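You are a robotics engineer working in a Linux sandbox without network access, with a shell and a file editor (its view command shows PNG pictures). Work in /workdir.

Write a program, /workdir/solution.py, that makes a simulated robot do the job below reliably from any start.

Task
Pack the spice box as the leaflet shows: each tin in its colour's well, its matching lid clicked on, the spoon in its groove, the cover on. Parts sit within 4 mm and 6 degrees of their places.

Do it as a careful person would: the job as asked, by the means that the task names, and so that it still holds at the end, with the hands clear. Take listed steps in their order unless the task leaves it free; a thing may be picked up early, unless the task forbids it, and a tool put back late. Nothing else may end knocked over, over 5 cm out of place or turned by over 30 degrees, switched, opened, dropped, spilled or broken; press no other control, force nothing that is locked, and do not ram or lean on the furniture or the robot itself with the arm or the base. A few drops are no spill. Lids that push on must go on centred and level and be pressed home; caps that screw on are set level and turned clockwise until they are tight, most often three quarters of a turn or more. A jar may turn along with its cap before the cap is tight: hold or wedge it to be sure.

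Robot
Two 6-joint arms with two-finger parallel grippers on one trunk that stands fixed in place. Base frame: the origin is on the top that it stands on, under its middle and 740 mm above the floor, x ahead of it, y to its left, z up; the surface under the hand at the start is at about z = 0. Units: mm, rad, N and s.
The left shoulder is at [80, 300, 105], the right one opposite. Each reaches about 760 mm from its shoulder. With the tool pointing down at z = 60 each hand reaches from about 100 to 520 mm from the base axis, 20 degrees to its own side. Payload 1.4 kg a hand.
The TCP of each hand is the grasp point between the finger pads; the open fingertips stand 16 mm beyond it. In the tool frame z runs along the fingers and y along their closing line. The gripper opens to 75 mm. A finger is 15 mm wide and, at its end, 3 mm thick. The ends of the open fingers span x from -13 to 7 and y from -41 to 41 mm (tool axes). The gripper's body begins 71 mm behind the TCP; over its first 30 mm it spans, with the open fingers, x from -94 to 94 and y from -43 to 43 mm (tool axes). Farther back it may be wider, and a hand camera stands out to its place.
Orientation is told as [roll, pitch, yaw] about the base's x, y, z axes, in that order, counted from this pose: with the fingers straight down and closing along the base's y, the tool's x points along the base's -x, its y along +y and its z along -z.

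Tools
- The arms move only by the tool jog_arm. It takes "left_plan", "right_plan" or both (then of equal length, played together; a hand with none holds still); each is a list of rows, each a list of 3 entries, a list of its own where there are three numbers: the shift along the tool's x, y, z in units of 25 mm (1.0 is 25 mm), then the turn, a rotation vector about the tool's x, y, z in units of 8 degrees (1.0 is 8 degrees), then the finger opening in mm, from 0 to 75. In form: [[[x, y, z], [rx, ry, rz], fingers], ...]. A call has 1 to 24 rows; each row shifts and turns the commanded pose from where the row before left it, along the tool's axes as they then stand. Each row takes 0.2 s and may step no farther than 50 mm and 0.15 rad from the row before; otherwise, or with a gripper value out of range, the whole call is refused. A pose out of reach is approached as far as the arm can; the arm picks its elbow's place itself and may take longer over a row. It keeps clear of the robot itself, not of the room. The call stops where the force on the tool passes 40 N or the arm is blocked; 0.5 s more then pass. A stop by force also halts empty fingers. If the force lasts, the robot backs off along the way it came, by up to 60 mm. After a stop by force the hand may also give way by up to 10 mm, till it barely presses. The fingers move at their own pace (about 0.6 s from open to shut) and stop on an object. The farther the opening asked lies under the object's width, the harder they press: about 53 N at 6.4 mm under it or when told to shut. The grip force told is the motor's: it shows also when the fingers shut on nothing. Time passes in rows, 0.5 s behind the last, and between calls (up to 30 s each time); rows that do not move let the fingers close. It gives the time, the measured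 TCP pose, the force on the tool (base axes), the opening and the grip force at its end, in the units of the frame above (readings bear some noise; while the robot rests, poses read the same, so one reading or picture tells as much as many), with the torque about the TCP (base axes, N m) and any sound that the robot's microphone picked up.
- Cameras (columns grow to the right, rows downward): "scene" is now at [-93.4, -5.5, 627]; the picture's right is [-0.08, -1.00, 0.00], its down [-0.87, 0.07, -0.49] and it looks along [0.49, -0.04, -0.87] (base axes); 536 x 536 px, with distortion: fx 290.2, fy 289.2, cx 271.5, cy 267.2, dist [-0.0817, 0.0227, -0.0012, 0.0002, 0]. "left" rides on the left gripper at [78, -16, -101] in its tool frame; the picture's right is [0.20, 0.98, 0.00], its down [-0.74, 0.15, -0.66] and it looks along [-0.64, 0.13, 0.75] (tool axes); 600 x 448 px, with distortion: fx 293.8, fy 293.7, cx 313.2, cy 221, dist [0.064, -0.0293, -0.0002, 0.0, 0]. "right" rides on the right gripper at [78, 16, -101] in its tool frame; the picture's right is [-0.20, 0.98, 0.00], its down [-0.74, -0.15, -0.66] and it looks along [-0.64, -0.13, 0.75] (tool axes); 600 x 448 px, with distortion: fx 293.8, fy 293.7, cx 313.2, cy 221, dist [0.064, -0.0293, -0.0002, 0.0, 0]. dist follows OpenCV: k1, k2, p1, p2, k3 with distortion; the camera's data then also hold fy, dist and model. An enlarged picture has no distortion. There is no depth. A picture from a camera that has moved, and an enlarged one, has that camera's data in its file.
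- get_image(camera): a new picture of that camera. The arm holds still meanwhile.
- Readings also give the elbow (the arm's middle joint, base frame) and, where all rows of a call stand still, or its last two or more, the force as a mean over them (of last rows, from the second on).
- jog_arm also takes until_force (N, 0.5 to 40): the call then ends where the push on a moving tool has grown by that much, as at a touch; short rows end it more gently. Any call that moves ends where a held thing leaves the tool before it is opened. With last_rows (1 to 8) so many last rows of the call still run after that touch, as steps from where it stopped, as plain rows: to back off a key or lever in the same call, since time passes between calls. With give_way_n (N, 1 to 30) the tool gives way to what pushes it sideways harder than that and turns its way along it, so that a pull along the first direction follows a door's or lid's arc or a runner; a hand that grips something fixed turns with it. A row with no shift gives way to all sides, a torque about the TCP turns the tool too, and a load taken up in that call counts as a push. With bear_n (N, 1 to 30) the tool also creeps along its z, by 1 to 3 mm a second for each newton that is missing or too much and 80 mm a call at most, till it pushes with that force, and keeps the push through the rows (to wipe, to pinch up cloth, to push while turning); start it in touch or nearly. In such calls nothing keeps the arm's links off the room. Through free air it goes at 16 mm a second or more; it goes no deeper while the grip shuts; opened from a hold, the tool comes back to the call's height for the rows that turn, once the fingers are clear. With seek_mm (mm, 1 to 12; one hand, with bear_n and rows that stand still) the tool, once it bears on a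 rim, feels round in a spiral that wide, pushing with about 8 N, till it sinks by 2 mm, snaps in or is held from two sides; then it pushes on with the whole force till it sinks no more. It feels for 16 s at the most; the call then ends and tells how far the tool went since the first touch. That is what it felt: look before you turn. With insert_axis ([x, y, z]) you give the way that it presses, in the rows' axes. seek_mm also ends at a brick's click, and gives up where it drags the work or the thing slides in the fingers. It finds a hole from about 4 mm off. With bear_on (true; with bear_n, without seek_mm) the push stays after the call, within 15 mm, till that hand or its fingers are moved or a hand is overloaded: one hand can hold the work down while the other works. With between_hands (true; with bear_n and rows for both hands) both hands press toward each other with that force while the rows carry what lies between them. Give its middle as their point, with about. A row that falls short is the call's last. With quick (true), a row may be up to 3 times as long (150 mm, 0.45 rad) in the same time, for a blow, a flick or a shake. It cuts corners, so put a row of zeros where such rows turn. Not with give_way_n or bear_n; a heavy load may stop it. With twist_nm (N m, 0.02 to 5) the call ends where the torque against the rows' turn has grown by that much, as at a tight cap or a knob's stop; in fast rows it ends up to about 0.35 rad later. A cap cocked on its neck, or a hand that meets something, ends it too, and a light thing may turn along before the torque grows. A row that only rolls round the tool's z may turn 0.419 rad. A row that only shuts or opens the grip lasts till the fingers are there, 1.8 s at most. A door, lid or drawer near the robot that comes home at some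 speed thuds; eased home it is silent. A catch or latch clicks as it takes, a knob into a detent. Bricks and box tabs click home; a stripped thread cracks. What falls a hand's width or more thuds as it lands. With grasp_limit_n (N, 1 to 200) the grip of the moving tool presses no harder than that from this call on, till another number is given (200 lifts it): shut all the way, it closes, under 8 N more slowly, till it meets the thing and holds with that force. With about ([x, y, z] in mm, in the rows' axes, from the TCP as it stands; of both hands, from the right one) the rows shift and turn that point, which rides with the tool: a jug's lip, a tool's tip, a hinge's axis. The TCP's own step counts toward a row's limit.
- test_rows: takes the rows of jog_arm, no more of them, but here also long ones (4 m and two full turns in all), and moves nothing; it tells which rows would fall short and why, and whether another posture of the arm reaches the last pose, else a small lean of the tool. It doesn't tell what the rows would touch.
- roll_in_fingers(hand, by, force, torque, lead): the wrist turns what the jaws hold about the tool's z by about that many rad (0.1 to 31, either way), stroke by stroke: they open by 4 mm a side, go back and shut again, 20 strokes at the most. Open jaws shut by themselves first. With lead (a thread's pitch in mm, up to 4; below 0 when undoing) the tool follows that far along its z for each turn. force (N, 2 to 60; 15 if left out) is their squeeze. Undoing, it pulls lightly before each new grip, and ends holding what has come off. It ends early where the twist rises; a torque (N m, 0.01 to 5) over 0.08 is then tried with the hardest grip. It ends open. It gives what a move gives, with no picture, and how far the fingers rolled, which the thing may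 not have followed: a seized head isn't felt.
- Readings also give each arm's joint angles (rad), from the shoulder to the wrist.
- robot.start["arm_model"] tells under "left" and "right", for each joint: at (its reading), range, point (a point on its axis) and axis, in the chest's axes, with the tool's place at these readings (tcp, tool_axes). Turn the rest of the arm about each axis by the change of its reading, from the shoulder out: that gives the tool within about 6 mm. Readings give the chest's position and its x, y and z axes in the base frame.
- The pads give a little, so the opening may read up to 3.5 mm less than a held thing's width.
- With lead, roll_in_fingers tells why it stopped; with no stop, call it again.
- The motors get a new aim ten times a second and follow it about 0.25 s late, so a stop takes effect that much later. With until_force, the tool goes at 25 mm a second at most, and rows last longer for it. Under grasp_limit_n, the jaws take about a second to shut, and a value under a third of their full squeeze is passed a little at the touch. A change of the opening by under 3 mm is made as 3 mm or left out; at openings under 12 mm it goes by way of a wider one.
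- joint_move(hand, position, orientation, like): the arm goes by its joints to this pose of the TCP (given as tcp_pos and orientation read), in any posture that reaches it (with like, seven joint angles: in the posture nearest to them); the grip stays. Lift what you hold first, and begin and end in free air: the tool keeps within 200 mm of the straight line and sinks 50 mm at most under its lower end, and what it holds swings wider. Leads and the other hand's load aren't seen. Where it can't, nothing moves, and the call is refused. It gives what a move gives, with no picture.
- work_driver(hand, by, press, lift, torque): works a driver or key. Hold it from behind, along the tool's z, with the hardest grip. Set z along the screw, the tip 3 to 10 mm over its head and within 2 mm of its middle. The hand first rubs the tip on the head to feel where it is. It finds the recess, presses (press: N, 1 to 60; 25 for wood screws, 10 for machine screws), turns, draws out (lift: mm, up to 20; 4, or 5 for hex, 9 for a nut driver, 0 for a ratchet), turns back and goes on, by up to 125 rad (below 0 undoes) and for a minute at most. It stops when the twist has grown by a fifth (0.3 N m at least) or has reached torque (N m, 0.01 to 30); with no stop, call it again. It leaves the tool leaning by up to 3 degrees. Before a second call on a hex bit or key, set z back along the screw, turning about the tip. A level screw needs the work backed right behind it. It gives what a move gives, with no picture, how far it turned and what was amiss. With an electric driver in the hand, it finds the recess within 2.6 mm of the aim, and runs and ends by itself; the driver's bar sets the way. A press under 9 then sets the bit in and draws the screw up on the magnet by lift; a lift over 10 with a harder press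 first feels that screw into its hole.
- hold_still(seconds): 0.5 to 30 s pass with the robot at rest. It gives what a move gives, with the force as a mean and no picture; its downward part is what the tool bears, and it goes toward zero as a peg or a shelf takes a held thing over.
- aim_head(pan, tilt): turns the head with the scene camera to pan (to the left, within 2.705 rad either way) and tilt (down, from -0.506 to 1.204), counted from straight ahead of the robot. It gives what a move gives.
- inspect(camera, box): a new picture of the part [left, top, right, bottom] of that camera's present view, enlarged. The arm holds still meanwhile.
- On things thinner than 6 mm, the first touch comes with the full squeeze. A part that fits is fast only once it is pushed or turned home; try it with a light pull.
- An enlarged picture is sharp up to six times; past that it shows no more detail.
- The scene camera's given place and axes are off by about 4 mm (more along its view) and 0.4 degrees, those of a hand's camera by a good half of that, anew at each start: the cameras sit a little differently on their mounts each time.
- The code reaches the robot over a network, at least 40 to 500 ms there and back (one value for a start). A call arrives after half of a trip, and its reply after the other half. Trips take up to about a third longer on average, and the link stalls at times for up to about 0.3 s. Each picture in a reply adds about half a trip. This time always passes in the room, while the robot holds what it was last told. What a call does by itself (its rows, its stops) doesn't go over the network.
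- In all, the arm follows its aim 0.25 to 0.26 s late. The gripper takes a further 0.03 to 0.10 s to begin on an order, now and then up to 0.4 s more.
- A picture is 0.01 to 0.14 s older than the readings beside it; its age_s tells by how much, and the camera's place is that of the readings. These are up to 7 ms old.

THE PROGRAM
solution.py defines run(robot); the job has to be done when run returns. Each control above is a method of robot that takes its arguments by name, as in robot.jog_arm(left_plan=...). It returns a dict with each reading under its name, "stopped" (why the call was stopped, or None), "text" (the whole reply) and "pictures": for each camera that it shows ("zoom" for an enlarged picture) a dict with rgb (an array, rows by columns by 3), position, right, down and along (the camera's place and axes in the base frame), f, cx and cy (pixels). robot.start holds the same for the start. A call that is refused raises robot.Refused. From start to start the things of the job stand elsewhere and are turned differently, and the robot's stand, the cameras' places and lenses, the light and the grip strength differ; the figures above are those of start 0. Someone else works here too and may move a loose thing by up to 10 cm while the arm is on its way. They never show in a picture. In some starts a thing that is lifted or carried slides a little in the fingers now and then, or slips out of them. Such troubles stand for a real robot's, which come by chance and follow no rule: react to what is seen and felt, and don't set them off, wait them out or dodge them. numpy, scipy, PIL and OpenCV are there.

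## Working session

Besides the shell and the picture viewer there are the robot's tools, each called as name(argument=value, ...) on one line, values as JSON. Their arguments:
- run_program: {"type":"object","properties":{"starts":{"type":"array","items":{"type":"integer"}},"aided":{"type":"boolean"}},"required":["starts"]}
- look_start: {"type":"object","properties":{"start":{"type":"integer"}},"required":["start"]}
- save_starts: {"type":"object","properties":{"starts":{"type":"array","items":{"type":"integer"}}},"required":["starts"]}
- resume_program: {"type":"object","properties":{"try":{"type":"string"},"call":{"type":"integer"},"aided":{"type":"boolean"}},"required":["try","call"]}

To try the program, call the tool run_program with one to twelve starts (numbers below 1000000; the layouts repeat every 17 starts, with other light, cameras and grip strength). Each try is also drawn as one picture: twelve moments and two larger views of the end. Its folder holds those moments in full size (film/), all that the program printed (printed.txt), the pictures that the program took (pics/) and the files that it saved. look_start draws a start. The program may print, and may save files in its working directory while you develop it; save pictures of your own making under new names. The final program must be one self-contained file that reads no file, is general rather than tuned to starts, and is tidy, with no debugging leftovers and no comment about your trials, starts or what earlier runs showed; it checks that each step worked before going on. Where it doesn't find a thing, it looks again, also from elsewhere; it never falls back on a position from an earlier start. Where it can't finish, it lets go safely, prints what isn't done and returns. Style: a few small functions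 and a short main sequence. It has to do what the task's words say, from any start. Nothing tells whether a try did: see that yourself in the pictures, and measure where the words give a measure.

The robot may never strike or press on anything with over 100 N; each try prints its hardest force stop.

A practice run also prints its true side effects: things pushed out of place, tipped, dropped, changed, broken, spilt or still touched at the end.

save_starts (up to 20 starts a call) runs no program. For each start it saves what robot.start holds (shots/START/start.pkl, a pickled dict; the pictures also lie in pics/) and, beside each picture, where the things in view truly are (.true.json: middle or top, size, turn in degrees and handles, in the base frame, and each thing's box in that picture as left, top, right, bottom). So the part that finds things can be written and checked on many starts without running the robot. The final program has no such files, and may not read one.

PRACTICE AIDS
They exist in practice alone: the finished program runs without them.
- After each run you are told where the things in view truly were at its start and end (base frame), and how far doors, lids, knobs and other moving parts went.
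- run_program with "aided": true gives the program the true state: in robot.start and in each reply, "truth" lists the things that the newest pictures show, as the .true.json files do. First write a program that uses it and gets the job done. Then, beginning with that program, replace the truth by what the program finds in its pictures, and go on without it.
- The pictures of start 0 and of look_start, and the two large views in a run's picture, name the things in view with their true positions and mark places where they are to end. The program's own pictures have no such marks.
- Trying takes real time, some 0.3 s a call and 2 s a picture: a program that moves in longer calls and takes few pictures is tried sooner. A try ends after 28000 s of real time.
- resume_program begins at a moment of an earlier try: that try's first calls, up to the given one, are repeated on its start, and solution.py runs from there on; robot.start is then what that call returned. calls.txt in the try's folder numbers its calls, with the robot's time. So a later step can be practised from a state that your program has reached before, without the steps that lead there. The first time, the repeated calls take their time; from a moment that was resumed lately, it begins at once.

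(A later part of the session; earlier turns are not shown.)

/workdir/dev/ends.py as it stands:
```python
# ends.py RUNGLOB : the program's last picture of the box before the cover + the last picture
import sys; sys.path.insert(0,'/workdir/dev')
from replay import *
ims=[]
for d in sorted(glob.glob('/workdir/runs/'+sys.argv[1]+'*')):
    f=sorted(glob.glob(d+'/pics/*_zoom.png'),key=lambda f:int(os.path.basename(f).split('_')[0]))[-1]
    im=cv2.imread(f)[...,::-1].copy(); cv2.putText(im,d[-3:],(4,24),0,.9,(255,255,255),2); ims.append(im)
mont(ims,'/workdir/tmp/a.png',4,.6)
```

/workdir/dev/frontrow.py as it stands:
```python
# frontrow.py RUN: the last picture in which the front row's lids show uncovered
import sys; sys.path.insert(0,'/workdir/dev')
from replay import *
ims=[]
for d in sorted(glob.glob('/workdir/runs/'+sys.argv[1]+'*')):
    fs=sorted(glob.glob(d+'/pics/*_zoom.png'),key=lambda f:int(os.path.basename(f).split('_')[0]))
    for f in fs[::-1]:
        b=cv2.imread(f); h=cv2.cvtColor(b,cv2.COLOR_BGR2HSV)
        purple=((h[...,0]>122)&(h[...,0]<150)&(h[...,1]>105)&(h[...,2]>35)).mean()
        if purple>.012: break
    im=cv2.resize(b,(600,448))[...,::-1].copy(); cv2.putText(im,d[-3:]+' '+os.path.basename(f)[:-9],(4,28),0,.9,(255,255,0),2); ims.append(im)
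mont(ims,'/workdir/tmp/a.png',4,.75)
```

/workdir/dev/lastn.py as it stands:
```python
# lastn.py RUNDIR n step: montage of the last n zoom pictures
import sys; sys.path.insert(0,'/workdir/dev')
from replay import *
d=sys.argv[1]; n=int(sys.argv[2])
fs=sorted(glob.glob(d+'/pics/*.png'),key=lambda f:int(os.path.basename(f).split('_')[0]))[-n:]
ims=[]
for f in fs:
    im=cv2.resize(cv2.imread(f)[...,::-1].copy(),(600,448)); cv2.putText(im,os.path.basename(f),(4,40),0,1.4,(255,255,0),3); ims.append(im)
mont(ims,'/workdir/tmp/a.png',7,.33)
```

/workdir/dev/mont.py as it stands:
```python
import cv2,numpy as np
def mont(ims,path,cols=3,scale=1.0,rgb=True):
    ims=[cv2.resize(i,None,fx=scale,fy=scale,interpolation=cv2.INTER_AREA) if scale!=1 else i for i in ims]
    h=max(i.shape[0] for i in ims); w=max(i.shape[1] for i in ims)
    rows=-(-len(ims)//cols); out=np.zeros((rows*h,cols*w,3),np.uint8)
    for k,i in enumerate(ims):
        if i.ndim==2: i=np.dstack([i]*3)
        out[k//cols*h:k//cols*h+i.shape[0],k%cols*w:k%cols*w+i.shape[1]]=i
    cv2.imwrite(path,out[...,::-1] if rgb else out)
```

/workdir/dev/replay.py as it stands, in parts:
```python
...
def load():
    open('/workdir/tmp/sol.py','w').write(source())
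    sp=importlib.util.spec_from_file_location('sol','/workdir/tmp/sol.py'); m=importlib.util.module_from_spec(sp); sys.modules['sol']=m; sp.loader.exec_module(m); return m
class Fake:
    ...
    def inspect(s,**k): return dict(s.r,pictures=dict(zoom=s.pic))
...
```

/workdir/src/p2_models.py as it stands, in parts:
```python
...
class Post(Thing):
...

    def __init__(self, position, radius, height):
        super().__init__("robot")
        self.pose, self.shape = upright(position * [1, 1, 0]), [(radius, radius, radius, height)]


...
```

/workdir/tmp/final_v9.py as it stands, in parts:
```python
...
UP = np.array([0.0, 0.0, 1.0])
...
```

```bash
cd /workdir
cat dev/replay.py dev/tail.py dev/show.py; ls runs/034_start160/pics/*.png | wc -l; grep -n inspect runs/034_start160/calls.txt | awk '{print $2}' | tr '\n' ' ' | cut -c1-3000
```

```text
import sys,pickle,glob,numpy as np,cv2,time,importlib.util,os
sys.path.insert(0,'/workdir/dev')
from mont import mont
np.set_printoptions(suppress=True,linewidth=200,precision=2)
def source(): return '\n\n'.join(open(f).read().strip()+'\n' for f in sorted(glob.glob('/workdir/src/p*.py')))
def load():
    open('/workdir/tmp/sol.py','w').write(source())
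    sp=importlib.util.spec_from_file_location('sol','/workdir/tmp/sol.py'); m=importlib.util.module_from_spec(sp); sys.modules['sol']=m; sp.loader.exec_module(m); return m
class Fake:
    class Refused(Exception): pass
    def __init__(s,start): s.start=start; s.pic=None
    def inspect(s,**k): return dict(s.r,pictures=dict(zoom=s.pic))
SURV=sorted(glob.glob('/workdir/runs/00[78]_start*/log.pkl'))


# ======== development wrappers (not part of the final program)
import pickle as _pk, sys as _sys, traceback as _tb, time as _time
np.set_printoptions(suppress=True, linewidth=200, precision=1)
LOG = []
_OUT = open("out.txt", "w")
_T = [0.0, 0]
def say(*a):
    print(f"{_T[0]:6.1f} #{_T[1]}", *[f"{x:.2f}" if isinstance(x, float) else x for x in a], file=_OUT, flush=True)
class _Proxy:
    def __init__(s, r): s._r = r; s.start = r.start; s.Refused = r.Refused; s.truth = None
    def __getattr__(s, name):
        def call(**k):
            r = getattr(s._r, name)(**k); _T[1] += 1
            _T[0] = r.get("t", _T[0])
            if r.get("truth"): s.truth = r["truth"]
            odd = {a: b for a, b in r.items() if not a.startswith(("left_", "right_", "chest", "head", "left joints", "right joints")) and a not in ("text", "t", "pictures", "truth") and b is not None}
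            if name == "test_rows":
                if "would fall short" in r["text"]: say("   > test_rows", r["text"][:150])
            elif "bear_n" in k: say("   > bear", k["bear_n"], k.get("seek_mm", ""), "F", r["left_wrist_force"], "M", r["left_moment"], "at", r["left_tcp_pos"], {a: b for a, b in odd.items()})
            elif odd and name != "inspect": say("   >", name, {a: b for a, b in k.items() if "plan" not in a and a != "insert_axis"}, odd)
            return r
        return call
_vinit = View.__init__
def _vi(s, picture, pose, balance, *a, **k):
    _vinit(s, picture, pose, balance, *a, **k); s.id = len(LOG)
    LOG.append(dict(pic={a: b for a, b in picture.items() if a != "rgb"}, call=_T[1], pose=pose, balance=balance, t=_T[0], fits=[]))
View.__init__ = _vi
_look = Arm.look
def _lk(s, *a, **k):
    v = _look(s, *a, **k); LOG[v.id].update(clear=cv2.imencode(".png", np.uint8(v.clear))[1], side=s.side, joints=s.joints, hand=s.pose, width=s.width, who=_sys._getframe(1).f_code.co_name); return v
Arm.look = _lk
_refit = refit
def refit(view, thing, pose, spread, *a, **k):
    F = _refit(view, thing, pose, spread, *a, **k); who = _sys._getframe(1).f_code.co_name
    LOG[view.id]["pose"] = view.pose
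    if who != "find" or showing(view, thing, F.pose) > .3:
        LOG[view.id]["fits"].append(dict(name=thing.name, who=who, model={p: np.float32(e) for p, e in thing.model(carry(inv(pose), view.pose[:3, 3])).items()}, prior=pose, spread=spread, pose=F.pose, share=F.share, count=F.count, clear=cv2.imencode(".png", np.uint8(view.clear))[1]))
    if who not in ("find", "find_box"):
        g = gap(pose, F.pose); say("      fit", who, thing.name, f"v{view.id} {F.share:.2f}/{F.count} sc{showing(view, thing, F.pose):.2f}", "d", g[:3], np.degrees(g[3:]), "at", F.pose[:3, 3])
    return F
_move = Arm.move
MOVES = []
def _mv(s, *p, **k):
    r = _move(s, *p, **k); g = gap(p[-1], s.pose); MOVES.append((s.side, _T[0], g, s.width, k, s.joints, np.r_[s.reply[s.side + '_wrist_force'], s.reply[s.side + '_moment']], _T[1]))
    say("      move", s.side[0], _sys._getframe(1).f_code.co_name, p[-1][:3, 3], "err", g[:3], np.degrees(g[3:]), "F", s.reply[s.side + "_wrist_force"], "w", s.width); return r
Arm.move = _mv
_press = Arm.press
def _pr(s, force):
    a = s.pose @ s.hold; r = _press(s, force); g = gap(a, s.pose @ s.hold)
    say("      press", force, "d", g[:3], np.degrees(g[3:]), "F", s.reply[s.side + "_wrist_force"], "w", s.width, s.heard); return r
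Arm.press = _pr
def _ypl(P):
    e = Rotation.from_matrix(P[:3, :3] @ np.diag([-1, 1, -1])).as_euler("xyz", degrees=True); return f"yaw {e[2]:.0f} lean {-e[1]:.0f} roll {e[0]:.0f}"
def _wrap(name, before=None, after=None):
    f = getattr(Bench, name)
    def g(s, *a, **k):
        if before: before(s, *a, **k)
        try: r = f(s, *a, **k)
        except Trouble as e:
            if name in ("advance", "survey"): say("TROUBLE", e)
            raise
        if after: after(s, *a, **k)
        return r
    setattr(Bench, name, g)
_wrap("advance", lambda s, t: say("== advance", t.name, None if t.pose is None else t.pose[:3, 3]))
_wrap("recover")
_wrap("search", lambda s, t: say("  SEARCH", t.name))
_wrap("pick", lambda s, arm, t, hand, hold: say("  pick", arm.side, t.name, hand[:3, 3], _ypl(hand)))
_wrap("seat", lambda s, arm: say("  seat", arm.load.name))
_wrap("press_home", lambda s, arm, seat: say("  press_home from", gap(seat, arm.pose @ arm.hold) * [1, 1, 1, 57, 57, 57]))
_wrap("set_down", lambda s, arm: say("  set_down", arm.load.name))
_wrap("let_go", lambda s, arm: say("  let_go", _ypl(arm.pose), "in box", (inv(s.box.pose @ arm.load.seat) @ arm.pose @ arm.hold)[:3, 3], "F", arm.reply[arm.side + "_wrist_force"]))
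_wrap("spot", None, lambda s, v, ts, *a: say("   spot", *[f"{t.name}{None if t.pose is None else t.pose[:3, 3].round().astype(int).tolist()}" for t in ts]))
_wrap("spot_anywhere", None, lambda s, v, t: say("   anywhere", t.name, "mid", carry(t.pose, UP * t.middle), "axis", t.pose[:3, 2], f"tilt {np.degrees(np.arccos(t.pose[2, 2])):.0f}", f"views {v[0].id}-{v[-1].id}"))
_wrap("survey", None, lambda s: LOG[0].update(leaflet=s.leaflet.pose, box=s.box.pose, offsets=[a.offsets for a in s.arms], mounts=[a.mount for a in s.arms], found={t.name: t.pose for t in s.parts}) or say("box", s.box.pose[:3, 3], np.degrees(heading(s.box.pose[:3, 0])), *[np.degrees(a.offsets) for a in s.arms]))
_run = run
def run(robot):
    try: _run(_Proxy(robot))
    except Exception: say(_tb.format_exc()); print("CRASH", _tb.format_exc()[-300:])
    _pk.dump(MOVES, open("moves.pkl", "wb")); _pk.dump(LOG, open("log.pkl", "wb"))
# show.py run ids... : overlays of logged fits
import sys; sys.path.insert(0,'/workdir/dev')
from replay import *
class Lazy(dict):
    def __missing__(s,k): return cv2.imread(s['file'])[...,::-1].copy()
def views(run,S=None):
    S=S or load(); d=sorted(glob.glob(f'/workdir/runs/{run}*'))[0]; out=pickle.load(open(d+'/log.pkl','rb'))
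    files=sorted(glob.glob(d+'/pics/*_zoom.png'),key=lambda f:int(os.path.basename(f).split('_')[0])); calls=sorted({l['call'] for l in out})
    for l in out: l['pic']=Lazy(l['pic'],file=files[calls.index(l['call'])-len(calls)])
    return S,out
def view(S,l):
    v=S.View(l['pic'],l['pose'],l['balance'])
    if 'clear' in l: v.clear=np.float32(cv2.imdecode(l['clear'],0))
    return v
def overlay(S,l,fits=None):
    v=S.View(l['pic'],l['pose'],l['balance']); im=l['pic']['rgb']
    for f in (l['fits'] if fits is None else fits):
        for p,e in f['model'].items():
            for u in v.outline(e,f['pose'])[0]: cv2.circle(im,tuple(np.clip(u,-999,999).round().astype(int)),1,(0,255,0) if f['share']>.5 else (255,0,255),-1)
    return im
if __name__=='__main__':
    S=load(); ims=[]; L=None
    for a in sys.argv[1:]:
        if '_' in a: L=views(a,S)[1]; continue
        if a.startswith('t'): t=float(a[1:]); i=int(np.argmin([abs(l['t']-t)-1e-6*k for k,l in enumerate(L)]))
        else: i=int(a)
        im=overlay(S,L[i]); cv2.putText(im,f"{i} t{L[i]['t']:.0f}",(4,20),0,.7,(255,255,255),2); ims.append(im)
    n=len(ims); mont(ims,'/workdir/tmp/a.png',min(n,2) if n in(1,2,4) else 3 if n<=9 else 4,1 if n<=4 else .8 if n<=9 else .65)
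365
6.1 9.1 13.1 16.5 18.9 22.1 26.5 28.3 31.2 34.0 39.3 41.9 44.5 46.7 48.7 51.5 54.6 57.0 60.0 62.0 64.8 98.5 99.6 100.8 103.7 107.6 108.8 109.9 111.0 118.7 125.6 126.8 128.0 129.0 130.0 132.8 137.1 152.1 153.3 154.6 157.3 161.5 162.6 163.7 171.5 174.5 175.7 176.9 179.8 182.7 183.8 184.9 193.3 197.3 198.5 199.7 202.0 204.7 206.0 207.1 208.2 220.6 221.6 222.8 223.8 226.0 229.5 230.8 231.9 245.9 247.2 248.5 249.5 250.5 252.7 256.0 257.5 258.6 259.7 273.1 274.1 275.3 276.3 277.4 280.1 284.1 285.2 286.6 287.7 296.5 303.9 305.2 306.4 309.3 315.3 328.5 329.8 331.0 333.7 337.1 338.3 339.4 340.5 348.5 351.9 352.9 354.1 356.8 359.5 360.7 361.9 369.9 376.7 377.0 382.1 383.3 384.5 385.7 386.7 389.8 395.8 409.3 410.6 411.9 414.1 417.5 418.8 419.9 421.1 435.2 436.3 437.4 452.6 453.8 455.1 457.4 460.8 462.1 463.2 464.5 479.2 480.5 481.7 484.3 488.3 489.6 490.7 491.8 507.7 509.1 510.4 513.3 526.1 539.6 540.8 542.0 544.7 547.9 549.2 550.3 558.3 561.4 562.6 563.8 566.6 575.5 578.5 582.5 585.9 588.5 591.7 596.1 597.9 601.0 603.7 608.1 610.7 613.4 615.5 617.6 620.3 623.5 625.9 628.9 630.9 633.7 659.0 662.0 666.0 669.4 671.8 675.0 679.4 681.2 684.1 686.7 691.1 693.7 696.4 698.6 700.6 703.2 706.4 708.8 711.8 713.8 716.6 737.9 738.2 746.9 749.9 753.9 757.3 759.8 763.0 767.3 769.1 772.1 774.7 779.1 781.7 784.3 786.7 788.6 791.4 794.6 797.0 800.0 802.0 804.8 825.6 825.9 830.4 833.5 837.5 840.9 843.3 846.5 851.0 852.8 855.7 858.5 862.9 865.5 868.1 870.3 872.3 874.9 878.1 880.5 883.6 885.6 888.4 911.9 914.9 918.9 922.3 924.7 927.9 932.3 934.0 937.1 939.7 944.1 946.7 949.3 951.5 953.5 956.1 959.2 961.6 964.6 966.6 969.4 994.6 997.6 1001.6 1005.0 1007.4 1010.6 1015.0 1016.9 1019.9 1022.7 1027.1 1029.7 1032.2 1034.5 1036.5 1039.1 1042.3 1044.7 1047.7 1049.7 1052.5 1077.5 1080.5 1084.6 1088.0 1090.3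 1093.5 1097.9 1099.7 1102.7 1105.3 1109.7 1112.3 1114.9 1117.1 1119.1 1121.6 1124.8 1127.2 1130.2 1132.2 1135.0 1154.8 1155.1 1159.6 1162.5 1166.6 1170.0 1172.4 1175.6 1180.0 1181.8 1184.8 1187.4 1192.2 1194.8 1197.4 1199.6 1201.7 1204.3 1207.5 1209.9 1212.9 1214.9 1217.7 1238.5 1238.7 1246.4 1249.4 1253.4 1256.8 1259.2 1262.4 1266.8 1268.6 1271.5 1274.1 1279.1 1281.7 1284.2 1286.4 1288.4 1291.0 1294.2 1296.6 1299.6 1301.5 1304.4 
```

```bash
cd /workdir && python dev/lastn.py runs/034_start160 49
```

```text
(no output)
```

View /workdir/tmp/a.png

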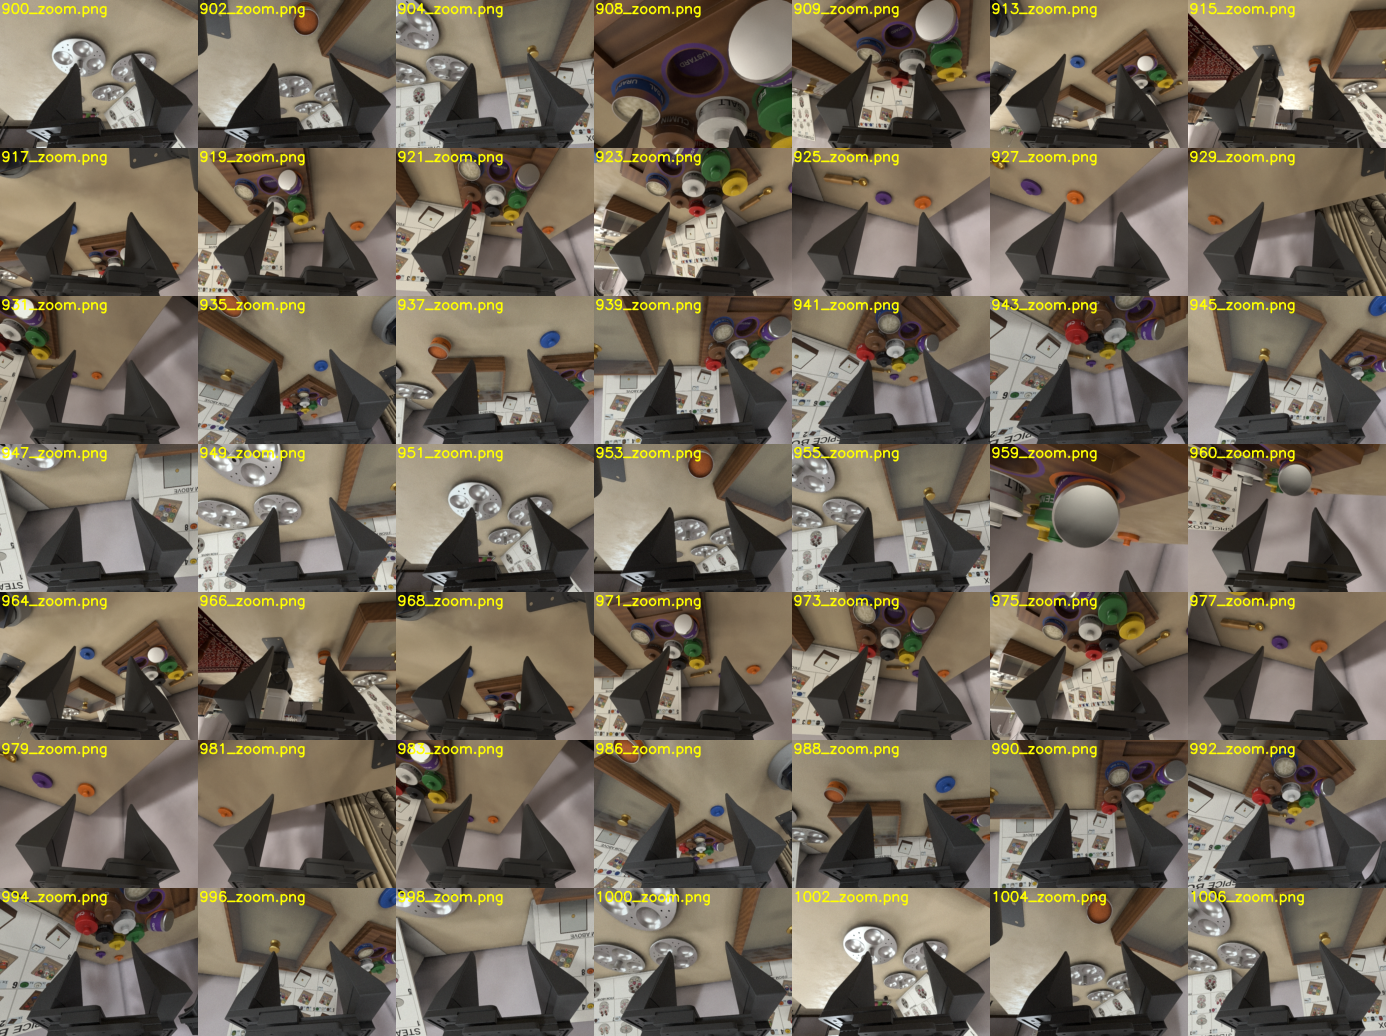

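```bash
cd /workdir && python dev/frontrow.py 034 && cp tmp/a.png tmp/b.png && python dev/ends.py 034 && cp tmp/a.png tmp/c.png && python dev/lastn.py runs/034_start159 63
```

```text
(no output)
```

View /workdir/tmp/b.png

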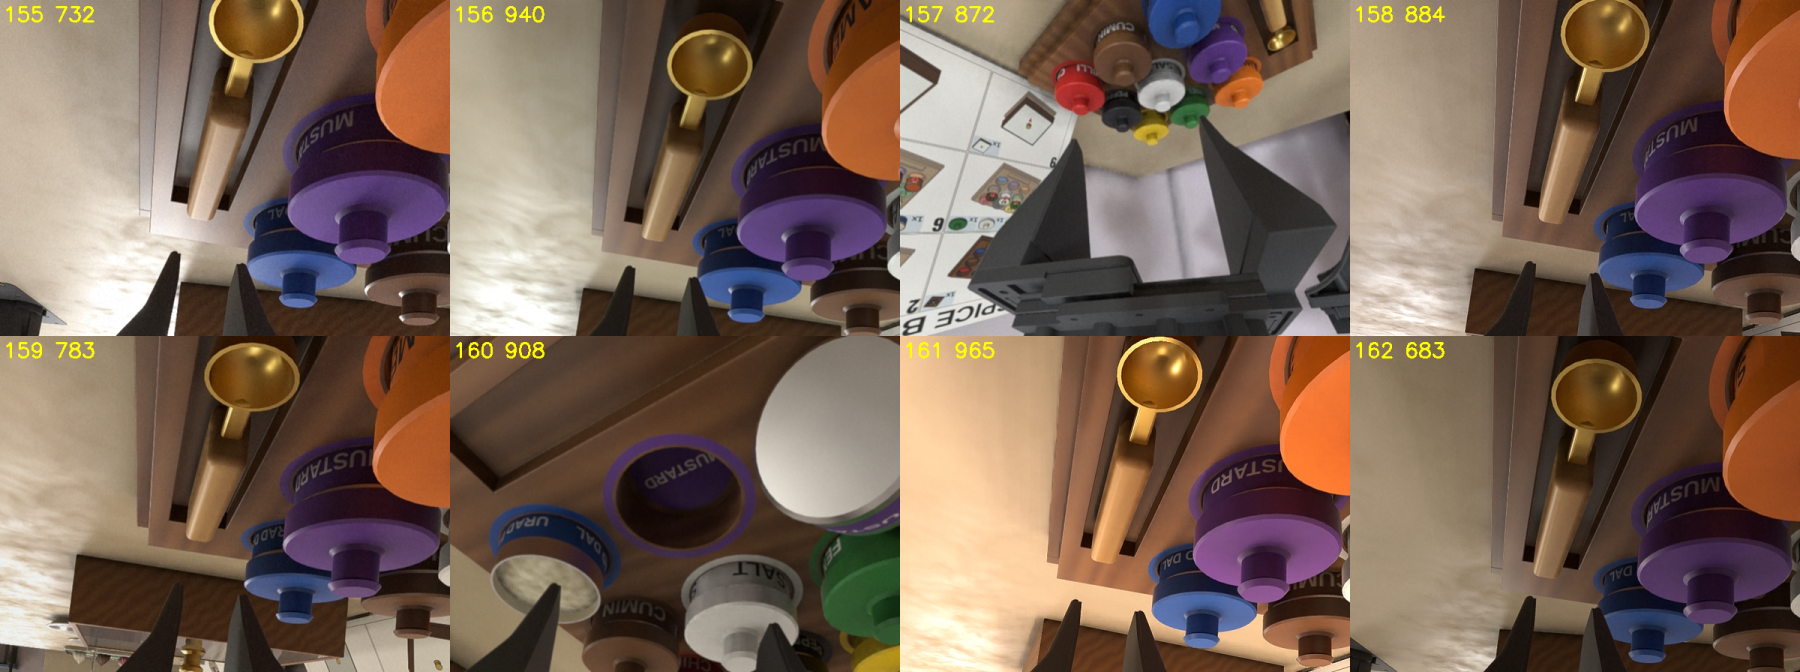

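View /workdir/tmp/c.png

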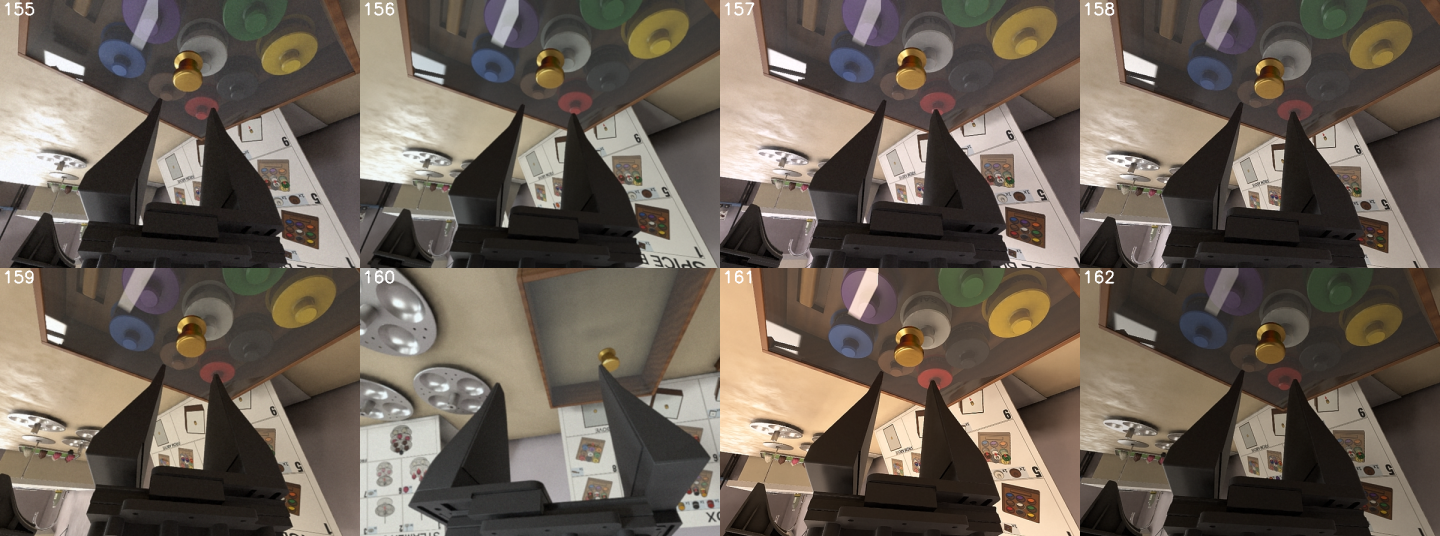

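View /workdir/tmp/a.png

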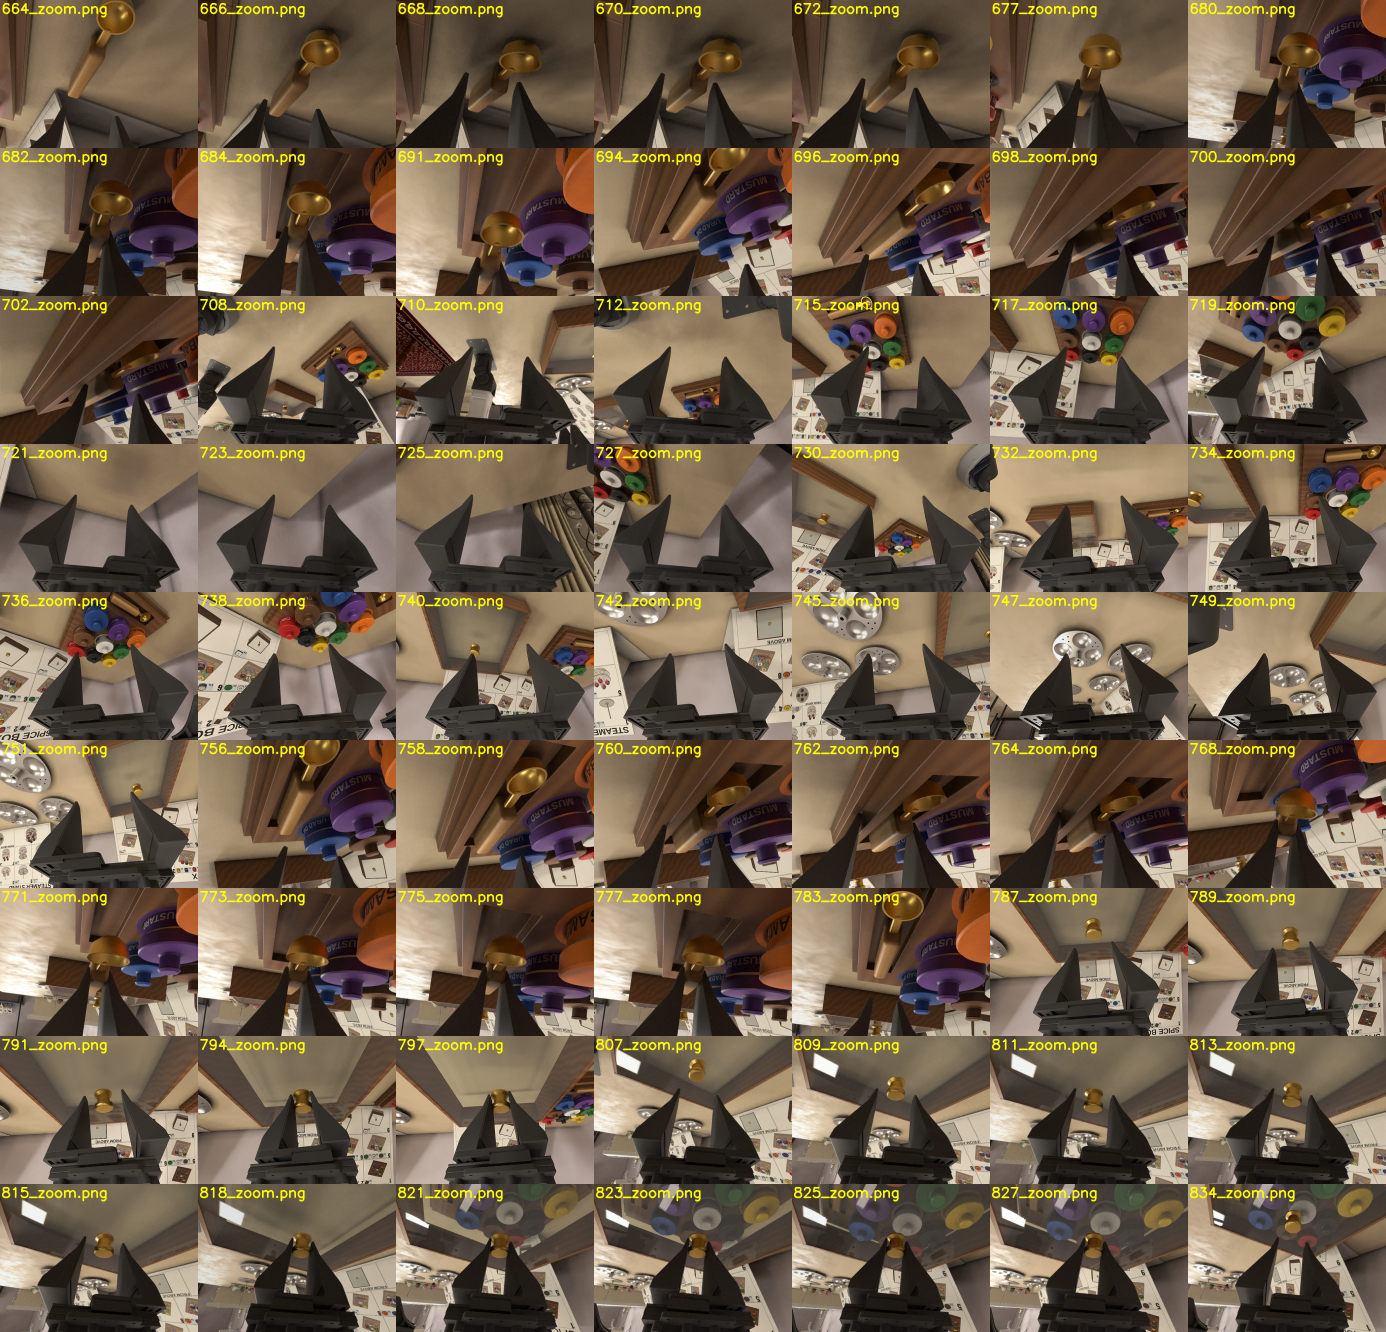

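```bash
cd /workdir && cat > dev/pics.py <<'E'
# pics.py RUNDIR ids... : montage of given picture numbers;  pics.py RUNDIR pre [k]: the k pictures before each tour and the 5 after it
import sys,json; sys.path.insert(0,'/workdir/dev')
from replay import *
def files(d): return sorted(glob.glob(d+'/pics/*_zoom.png'),key=lambda f:int(os.path.basename(f).split('_')[0]))
def tours(fs):
    P=np.array([json.load(open(f[:-3]+'json'))['position'] for f in fs])
    return [i for i in range(len(fs)-1) if np.linalg.norm(P[i]-P[0])<40 and np.linalg.norm(P[i+1]-P[1])<40]
if __name__=='__main__':
    d=glob.glob('/workdir/runs/'+sys.argv[1]+'*')[0]; fs=files(d); cols=None
    if sys.argv[2]=='pre':
        sel=[]; cols=9
        for i in tours(fs)[1:]: sel+=fs[i-3:i]+[fs[i+3]]+(fs[i+21:i+26]+fs[:5])[:5]
    else: sel=[f for a in sys.argv[2:] for f in fs if int(os.path.basename(f).split('_')[0])==int(a)]
    ims=[]
    for f in sel:
        im=cv2.resize(cv2.imread(f)[...,::-1].copy(),(600,448)); cv2.putText(im,os.path.basename(f)[:-9],(4,40),0,1.4,(255,255,0),3); ims.append(im)
    n=len(ims); mont(ims,'/workdir/tmp/a.png',cols or min(n,3),.33 if cols else .8)
E
cat runs/034_start159/pics/691_zoom.json; python dev/pics.py 034_start159 684 691 694 && cp tmp/a.png tmp/b.png; python dev/pics.py 034_start156 pre; grep -v test_rows runs/034_start159/calls.txt | awk '$2>640 && $2<700' | tr '\n' ';' | cut -c1-1500
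```

```text
{"position": [274.1, 229.6, 128.2], "right": [0.9516, 0.2599, -0.164], "down": [0.2181, -0.1956, 0.9562], "along": [0.2164, -0.9456, -0.2428], "f": 596.1, "cx": 272.9, "cy": 438.7, "age_s": 0.124}583 646.2 s jog_arm;584 647.2 s jog_arm;585 647.2 s inspect;586 648.6 s jog_arm;587 650.2 s jog_arm;588 651.0 s jog_arm;589 652.0 s jog_arm;590 653.4 s jog_arm;592 655.4 s jog_arm;593 655.5 s inspect;594 656.6 s jog_arm;595 656.7 s inspect;596 657.8 s jog_arm;597 657.9 s inspect;598 659.3 s jog_arm;599 660.3 s jog_arm;600 660.4 s inspect;602 664.4 s jog_arm;603 664.5 s inspect;604 665.6 s jog_arm;605 665.7 s inspect;606 666.7 s jog_arm;607 666.8 s inspect;608 668.4 s jog_arm;609 670.0 s jog_arm;610 671.6 s jog_arm;611 673.0 s jog_arm;612 674.0 s jog_arm;613 674.8 s jog_arm;614 675.9 s jog_arm;615 677.3 s jog_arm;617 680.9 s jog_arm;618 681.0 s inspect;619 682.1 s jog_arm;620 682.2 s inspect;621 683.4 s jog_arm;622 683.5 s inspect;623 684.5 s jog_arm;624 684.6 s inspect;625 685.5 s jog_arm;626 685.6 s inspect;627 686.5 s jog_arm;628 687.5 s jog_arm;629 688.5 s jog_arm;630 688.6 s inspect;632 691.6 s jog_arm;633 691.7 s inspect;634 693.0 s jog_arm;635 693.1 s inspect;636 694.2 s jog_arm;637 694.4 s inspect;638 696.1 s jog_arm;639 697.0 s jog_arm;640 697.8 s jog_arm;641 698.8 s jog_arm;642 699.6 s jog_arm;
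```

View /workdir/tmp/b.png

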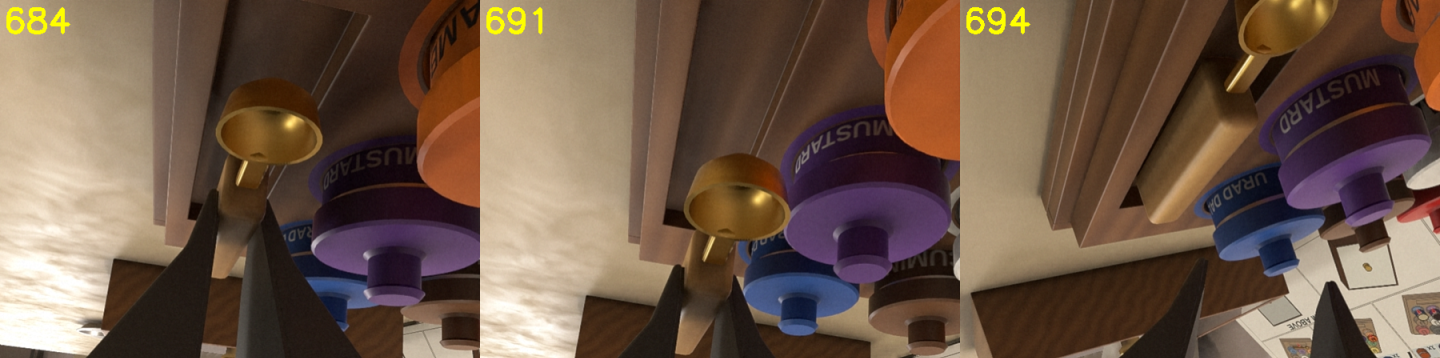

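View /workdir/tmp/a.png

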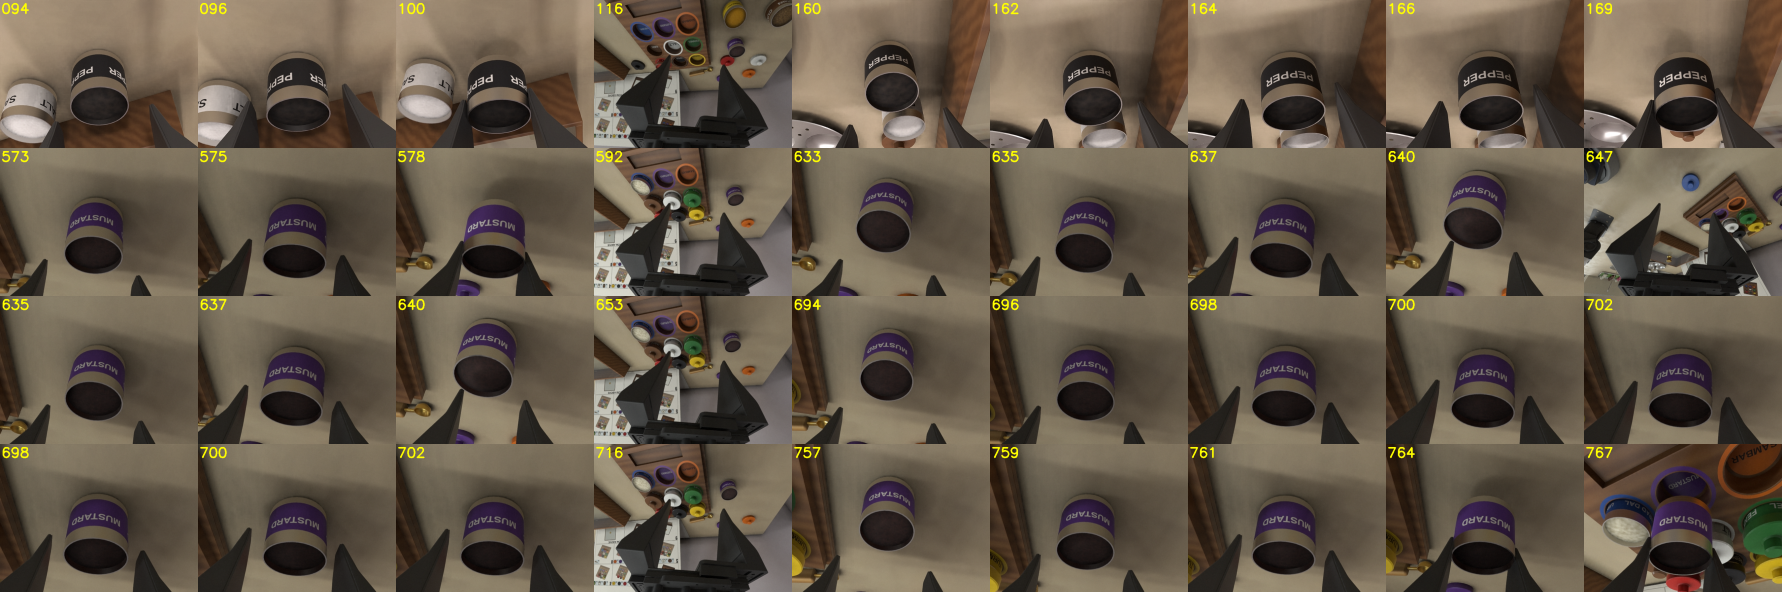

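```bash
cd /workdir && for s in 034_start157 034_start158 034_start161 033_start152 033_start147; do python dev/pics.py $s pre; cp tmp/a.png tmp/m_$s.png; done; python - <<'E'
import cv2,numpy as np,glob
ims=[cv2.imread(f) for f in sorted(glob.glob('/workdir/tmp/m_034*.png'))]
cv2.imwrite('/workdir/tmp/a.png',np.vstack(ims)); print([i.shape for i in ims])
ims=[cv2.imread(f) for f in sorted(glob.glob('/workdir/tmp/m_033*.png'))]
cv2.imwrite('/workdir/tmp/b.png',np.vstack(ims)); print([i.shape for i in ims])
E
sed -n 636,650p runs/034_start159/calls.txt; cat dev/x_recover.py; cat dev/ed.py
```

```text
[(296, 1782, 3), (296, 1782, 3), (444, 1782, 3)]
[(148, 1782, 3), (592, 1782, 3)]
636 694.2 s jog_arm
637 694.4 s inspect
638 696.1 s jog_arm
639 697.0 s jog_arm
640 697.8 s jog_arm
641 698.8 s jog_arm
642 699.6 s jog_arm
643 701.0 s jog_arm
644 701.1 s inspect
645 701.7 s test_rows
646 703.7 s jog_arm
647 703.8 s inspect
648 704.9 s jog_arm
649 705.0 s inspect
650 706.4 s jog_arm


# experiment: tumble some parts on purpose, then pack them
import os as _os
def run(robot):
    rng = np.random.default_rng(int(_os.getcwd().split("start")[-1]) + 1000 * int(_os.getcwd().split("/")[-1][:3]))
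    s = Bench(robot); s.survey(); by = {t.name: t for t in s.parts}; arm = s.left
    a = rng.choice(["red", "yellow"]); b = rng.choice(["green", "purple", "blue", "brown"])
    sites = list(rng.permutation(5)); report = []
    for name in ["spoon", "spoon"]:
        t = by[name]
        if t.pose is None: continue
        if t.packed: t.packed = False; s.box.contents.remove(t)
        if "lid" in name and not by[a + " tin"].packed: continue
        try:
            plan = s.plan(arm, t, (*t.leans, 35, 40), s.free_places(t), 1)
            if plan is None: continue
            s.pick(arm, t, *plan)
            if name == "spoon":
                place = s.approach(arm, s.free_places(t))
                goals = [raised(place, 40) @ tipped(9, y, r) for r in (-85, 85, -75, 75, -65, 65) for y in (0, -30, 30, -60, -90, -120, -150)]
                hands = [g @ inv(arm.hold) for g in goals]
                ok = [k for k, h in enumerate(hands) if arm.posture(h)[1] and min(o.distance(carry(h, np.r_[arm.outline(30), lathe((45, -200))])).min() for o in s.others(t)) > 3 and carry(h, arm.outline(30))[:, 2].min() > 8 and arm.allows([raised(h, 60), h])]
                if not ok: s.recover(); continue
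                goal = goals[ok[0]]; arm.move(raised(arm.pose, 50)); arm.move(raised(hands[ok[0]], 60))
            else:
                out = rng.uniform(1, 7) if "tin" in name else rng.uniform(1, 5)
                c = rng.uniform(0, 6.28); well = np.array(WELLS["white"]) + (out + 10) * np.array([np.cos(c), np.sin(c)])
                x, y = [(-114 - out, -50), (-114 - out, 50), (-50, 97 + out), (30, -97 - out), well][sites.pop()]
                place = s.approach(arm, [s.box.pose @ upright((x, y, 30))])
                goal = raised(place, 12 if "tin" in name else 6)
            arm.move(goal @ inv(arm.hold)); t.pose = None; t.last = position(arm.pose); arm.load = None
            arm.fingers(arm.width + 14); arm.move(raised(arm.pose, 50)); say("DROPPED", name, goal[:3, 3])
            for k in range(7):
                try: s.recover(); s.advance(t)
                except Trouble: pass
                if t.packed: break
            report.append(f"{name}:{t.packed}/{k + 1}")
            s.recover()
        except Trouble as e:
            say("TROUBLE", e)
            if arm.load: s.recover()
    s.withdraw(); print(*report)
p1='src/p1_base.py'; p2='src/p2_models.py'; p3='src/p3_vision.py'; p4='src/p4_arm.py'; p5='src/p5_task.py'
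def sub(f,a,b):
    s=open(f).read(); assert s.count(a)==1,(f,a,s.count(a)); open(f,'w').write(s.replace(a,b))
def cut(f,a,b,new):
    s=open(f).read(); i=s.index(a); j=s.index(b,i) if b else len(s); open(f,'w').write(s[:i]+new+s[j:])
```

View /workdir/tmp/a.png

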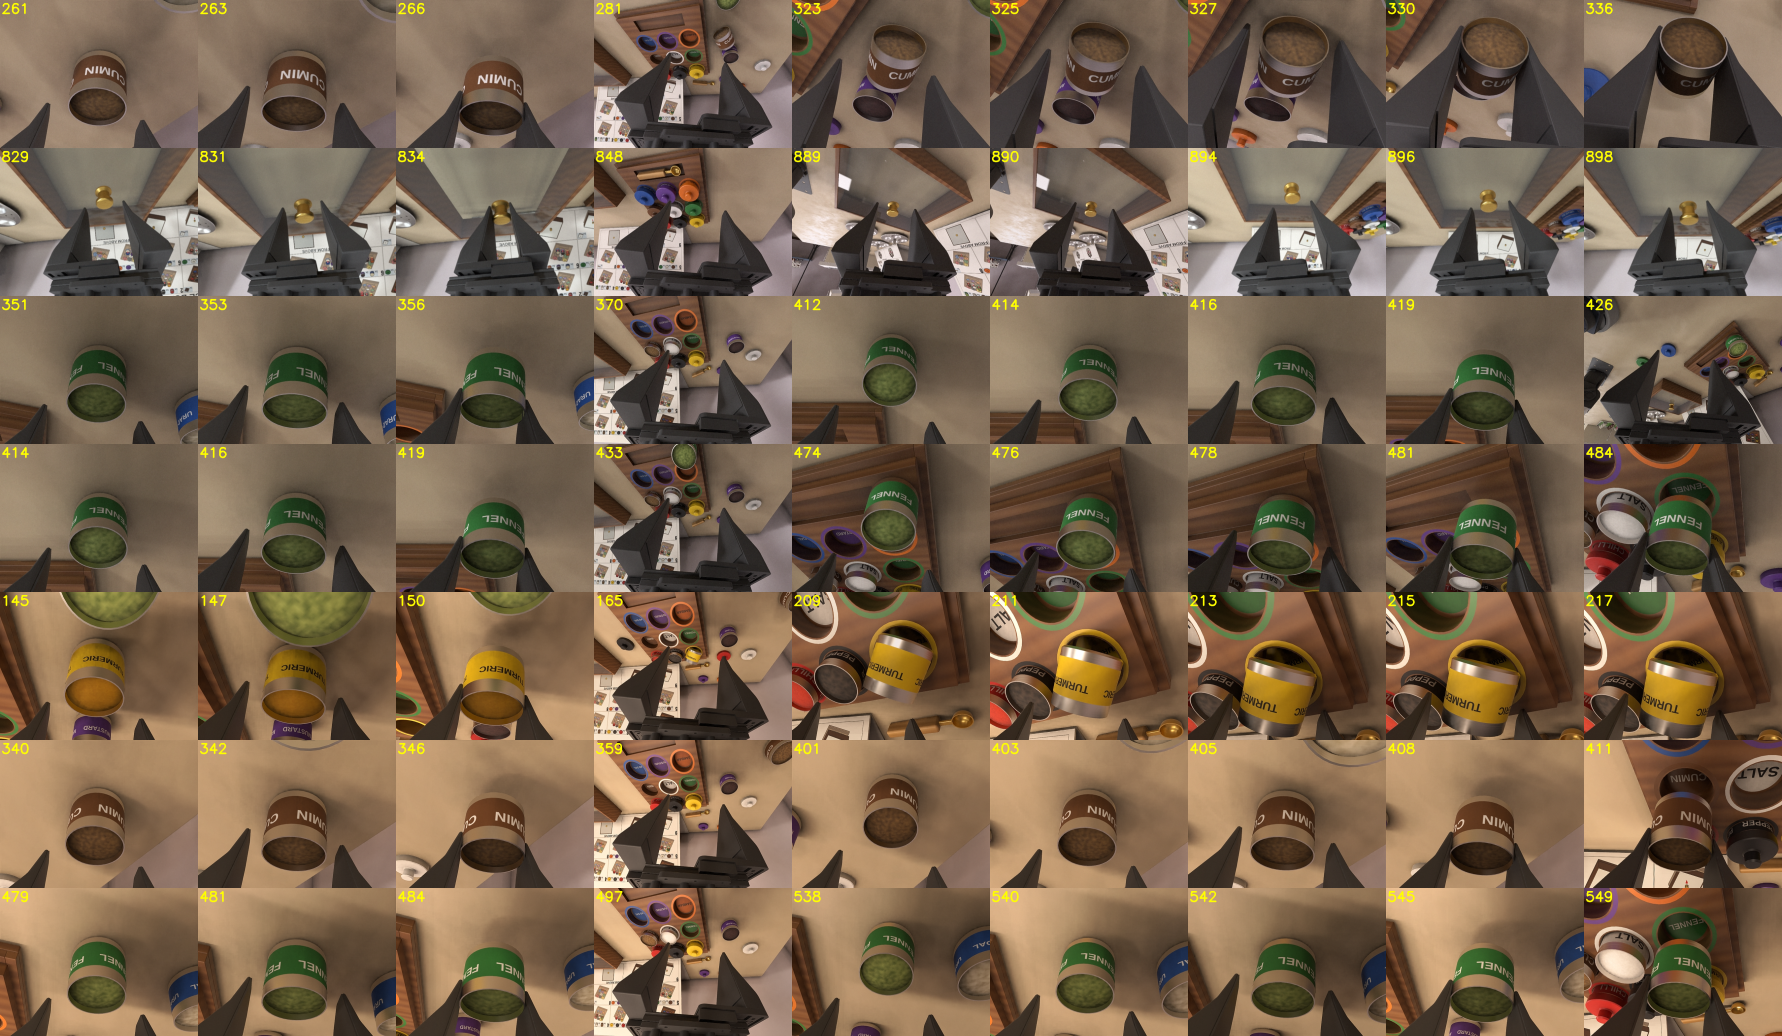

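save_starts(starts=[152,156,157,158,160,161])

```text
shots/152: start.pkl, pics/000_scene.true.json, pics/000_right.true.json, pics/000_left.true.json
shots/156: start.pkl, pics/000_scene.true.json, pics/000_right.true.json, pics/000_left.true.json
shots/157: start.pkl, pics/000_scene.true.json, pics/000_right.true.json, pics/000_left.true.json
shots/158: start.pkl, pics/000_scene.true.json, pics/000_right.true.json, pics/000_left.true.json
shots/160: start.pkl, pics/000_scene.true.json, pics/000_right.true.json, pics/000_left.true.json
shots/161: start.pkl, pics/000_scene.true.json, pics/000_right.true.json, pics/000_left.true.json
```

```bash
cd /workdir
cat > solution.py <<'E'
def run(robot):
    def show(tag, r):
        print(tag, r["t"], r["left_grip_width"], r["left_grasp_force"], r["left_tcp_pos"], r["left_orientation"], r["left_wrist_force"])
    show("start", robot.start)
    for k in range(3):
        show("still", robot.hold_still(seconds=0.5))
    robot.inspect(camera="left", box=[200, 60, 440, 240])
E
cat dev/dry.py | head -30
```

```text
# dry run of the planning and moving code against a perfect arm with perfect sight
import sys; sys.path.insert(0,'/workdir/dev')
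from replay import *
S=load()
D=pickle.load(open('/workdir/tmp/surv.pkl','rb'))
for k in map(int,sys.argv[1:]):
    f,box,views,truth=D[k]; start=pickle.load(open(f,'rb'))['start']
    class R:
        def test_rows(s,**k): return dict(text='')
    r=R(); r.start=start; B=S.Bench(r); B.box.pose=box; B.table=S.block(range(30,740,4),range(-520,520,4),[box[2,3]])
    for v in views: v.colour=v.colour.astype(np.float32); v.clear=v.clear.astype(np.float32); v.maps={}
    t0=time.time(); B.spot(views,[B.cover]); B.spot(views,B.parts[:-1]); print(f,time.time()-t0)
    B.clear_for=lambda a:None
    for t in B.parts:
        if t.pose is None: print(t.name,'MISSING'); continue
        for n in range(2):
            t0=time.time()
            direct=B.plan(B.left,t,t.leans,[box@t.seat]); near=min(B.arms,key=lambda a:np.linalg.norm(t.pose[:3,3]-a.points[0]))
            p=direct or B.plan(near,t,(*t.leans,35,40,45,50),B.free_places(t))
            if p is None: print(t.name,t.pose[:3,3],'NO PLAN'); break
            arm,hand,hold,goal=p; e=S.Rotation.from_matrix(hand[:3,:3]@np.diag([-1,1,-1])).as_euler('xyz',degrees=True)
            room=min(o.distance(S.carry(hand,arm.outline(t.opening))).min() for o in B.others(t)+B.posts)
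            print(f'{t.name:11}',t.pose[:2,3].round(),arm.side,e.round(),f'room {room:.0f}','' if direct else goal[:2,3],f'{time.time()-t0:.1f}s')
            t.pose=goal
            if direct: break
    for v in views: v.colour=None
```

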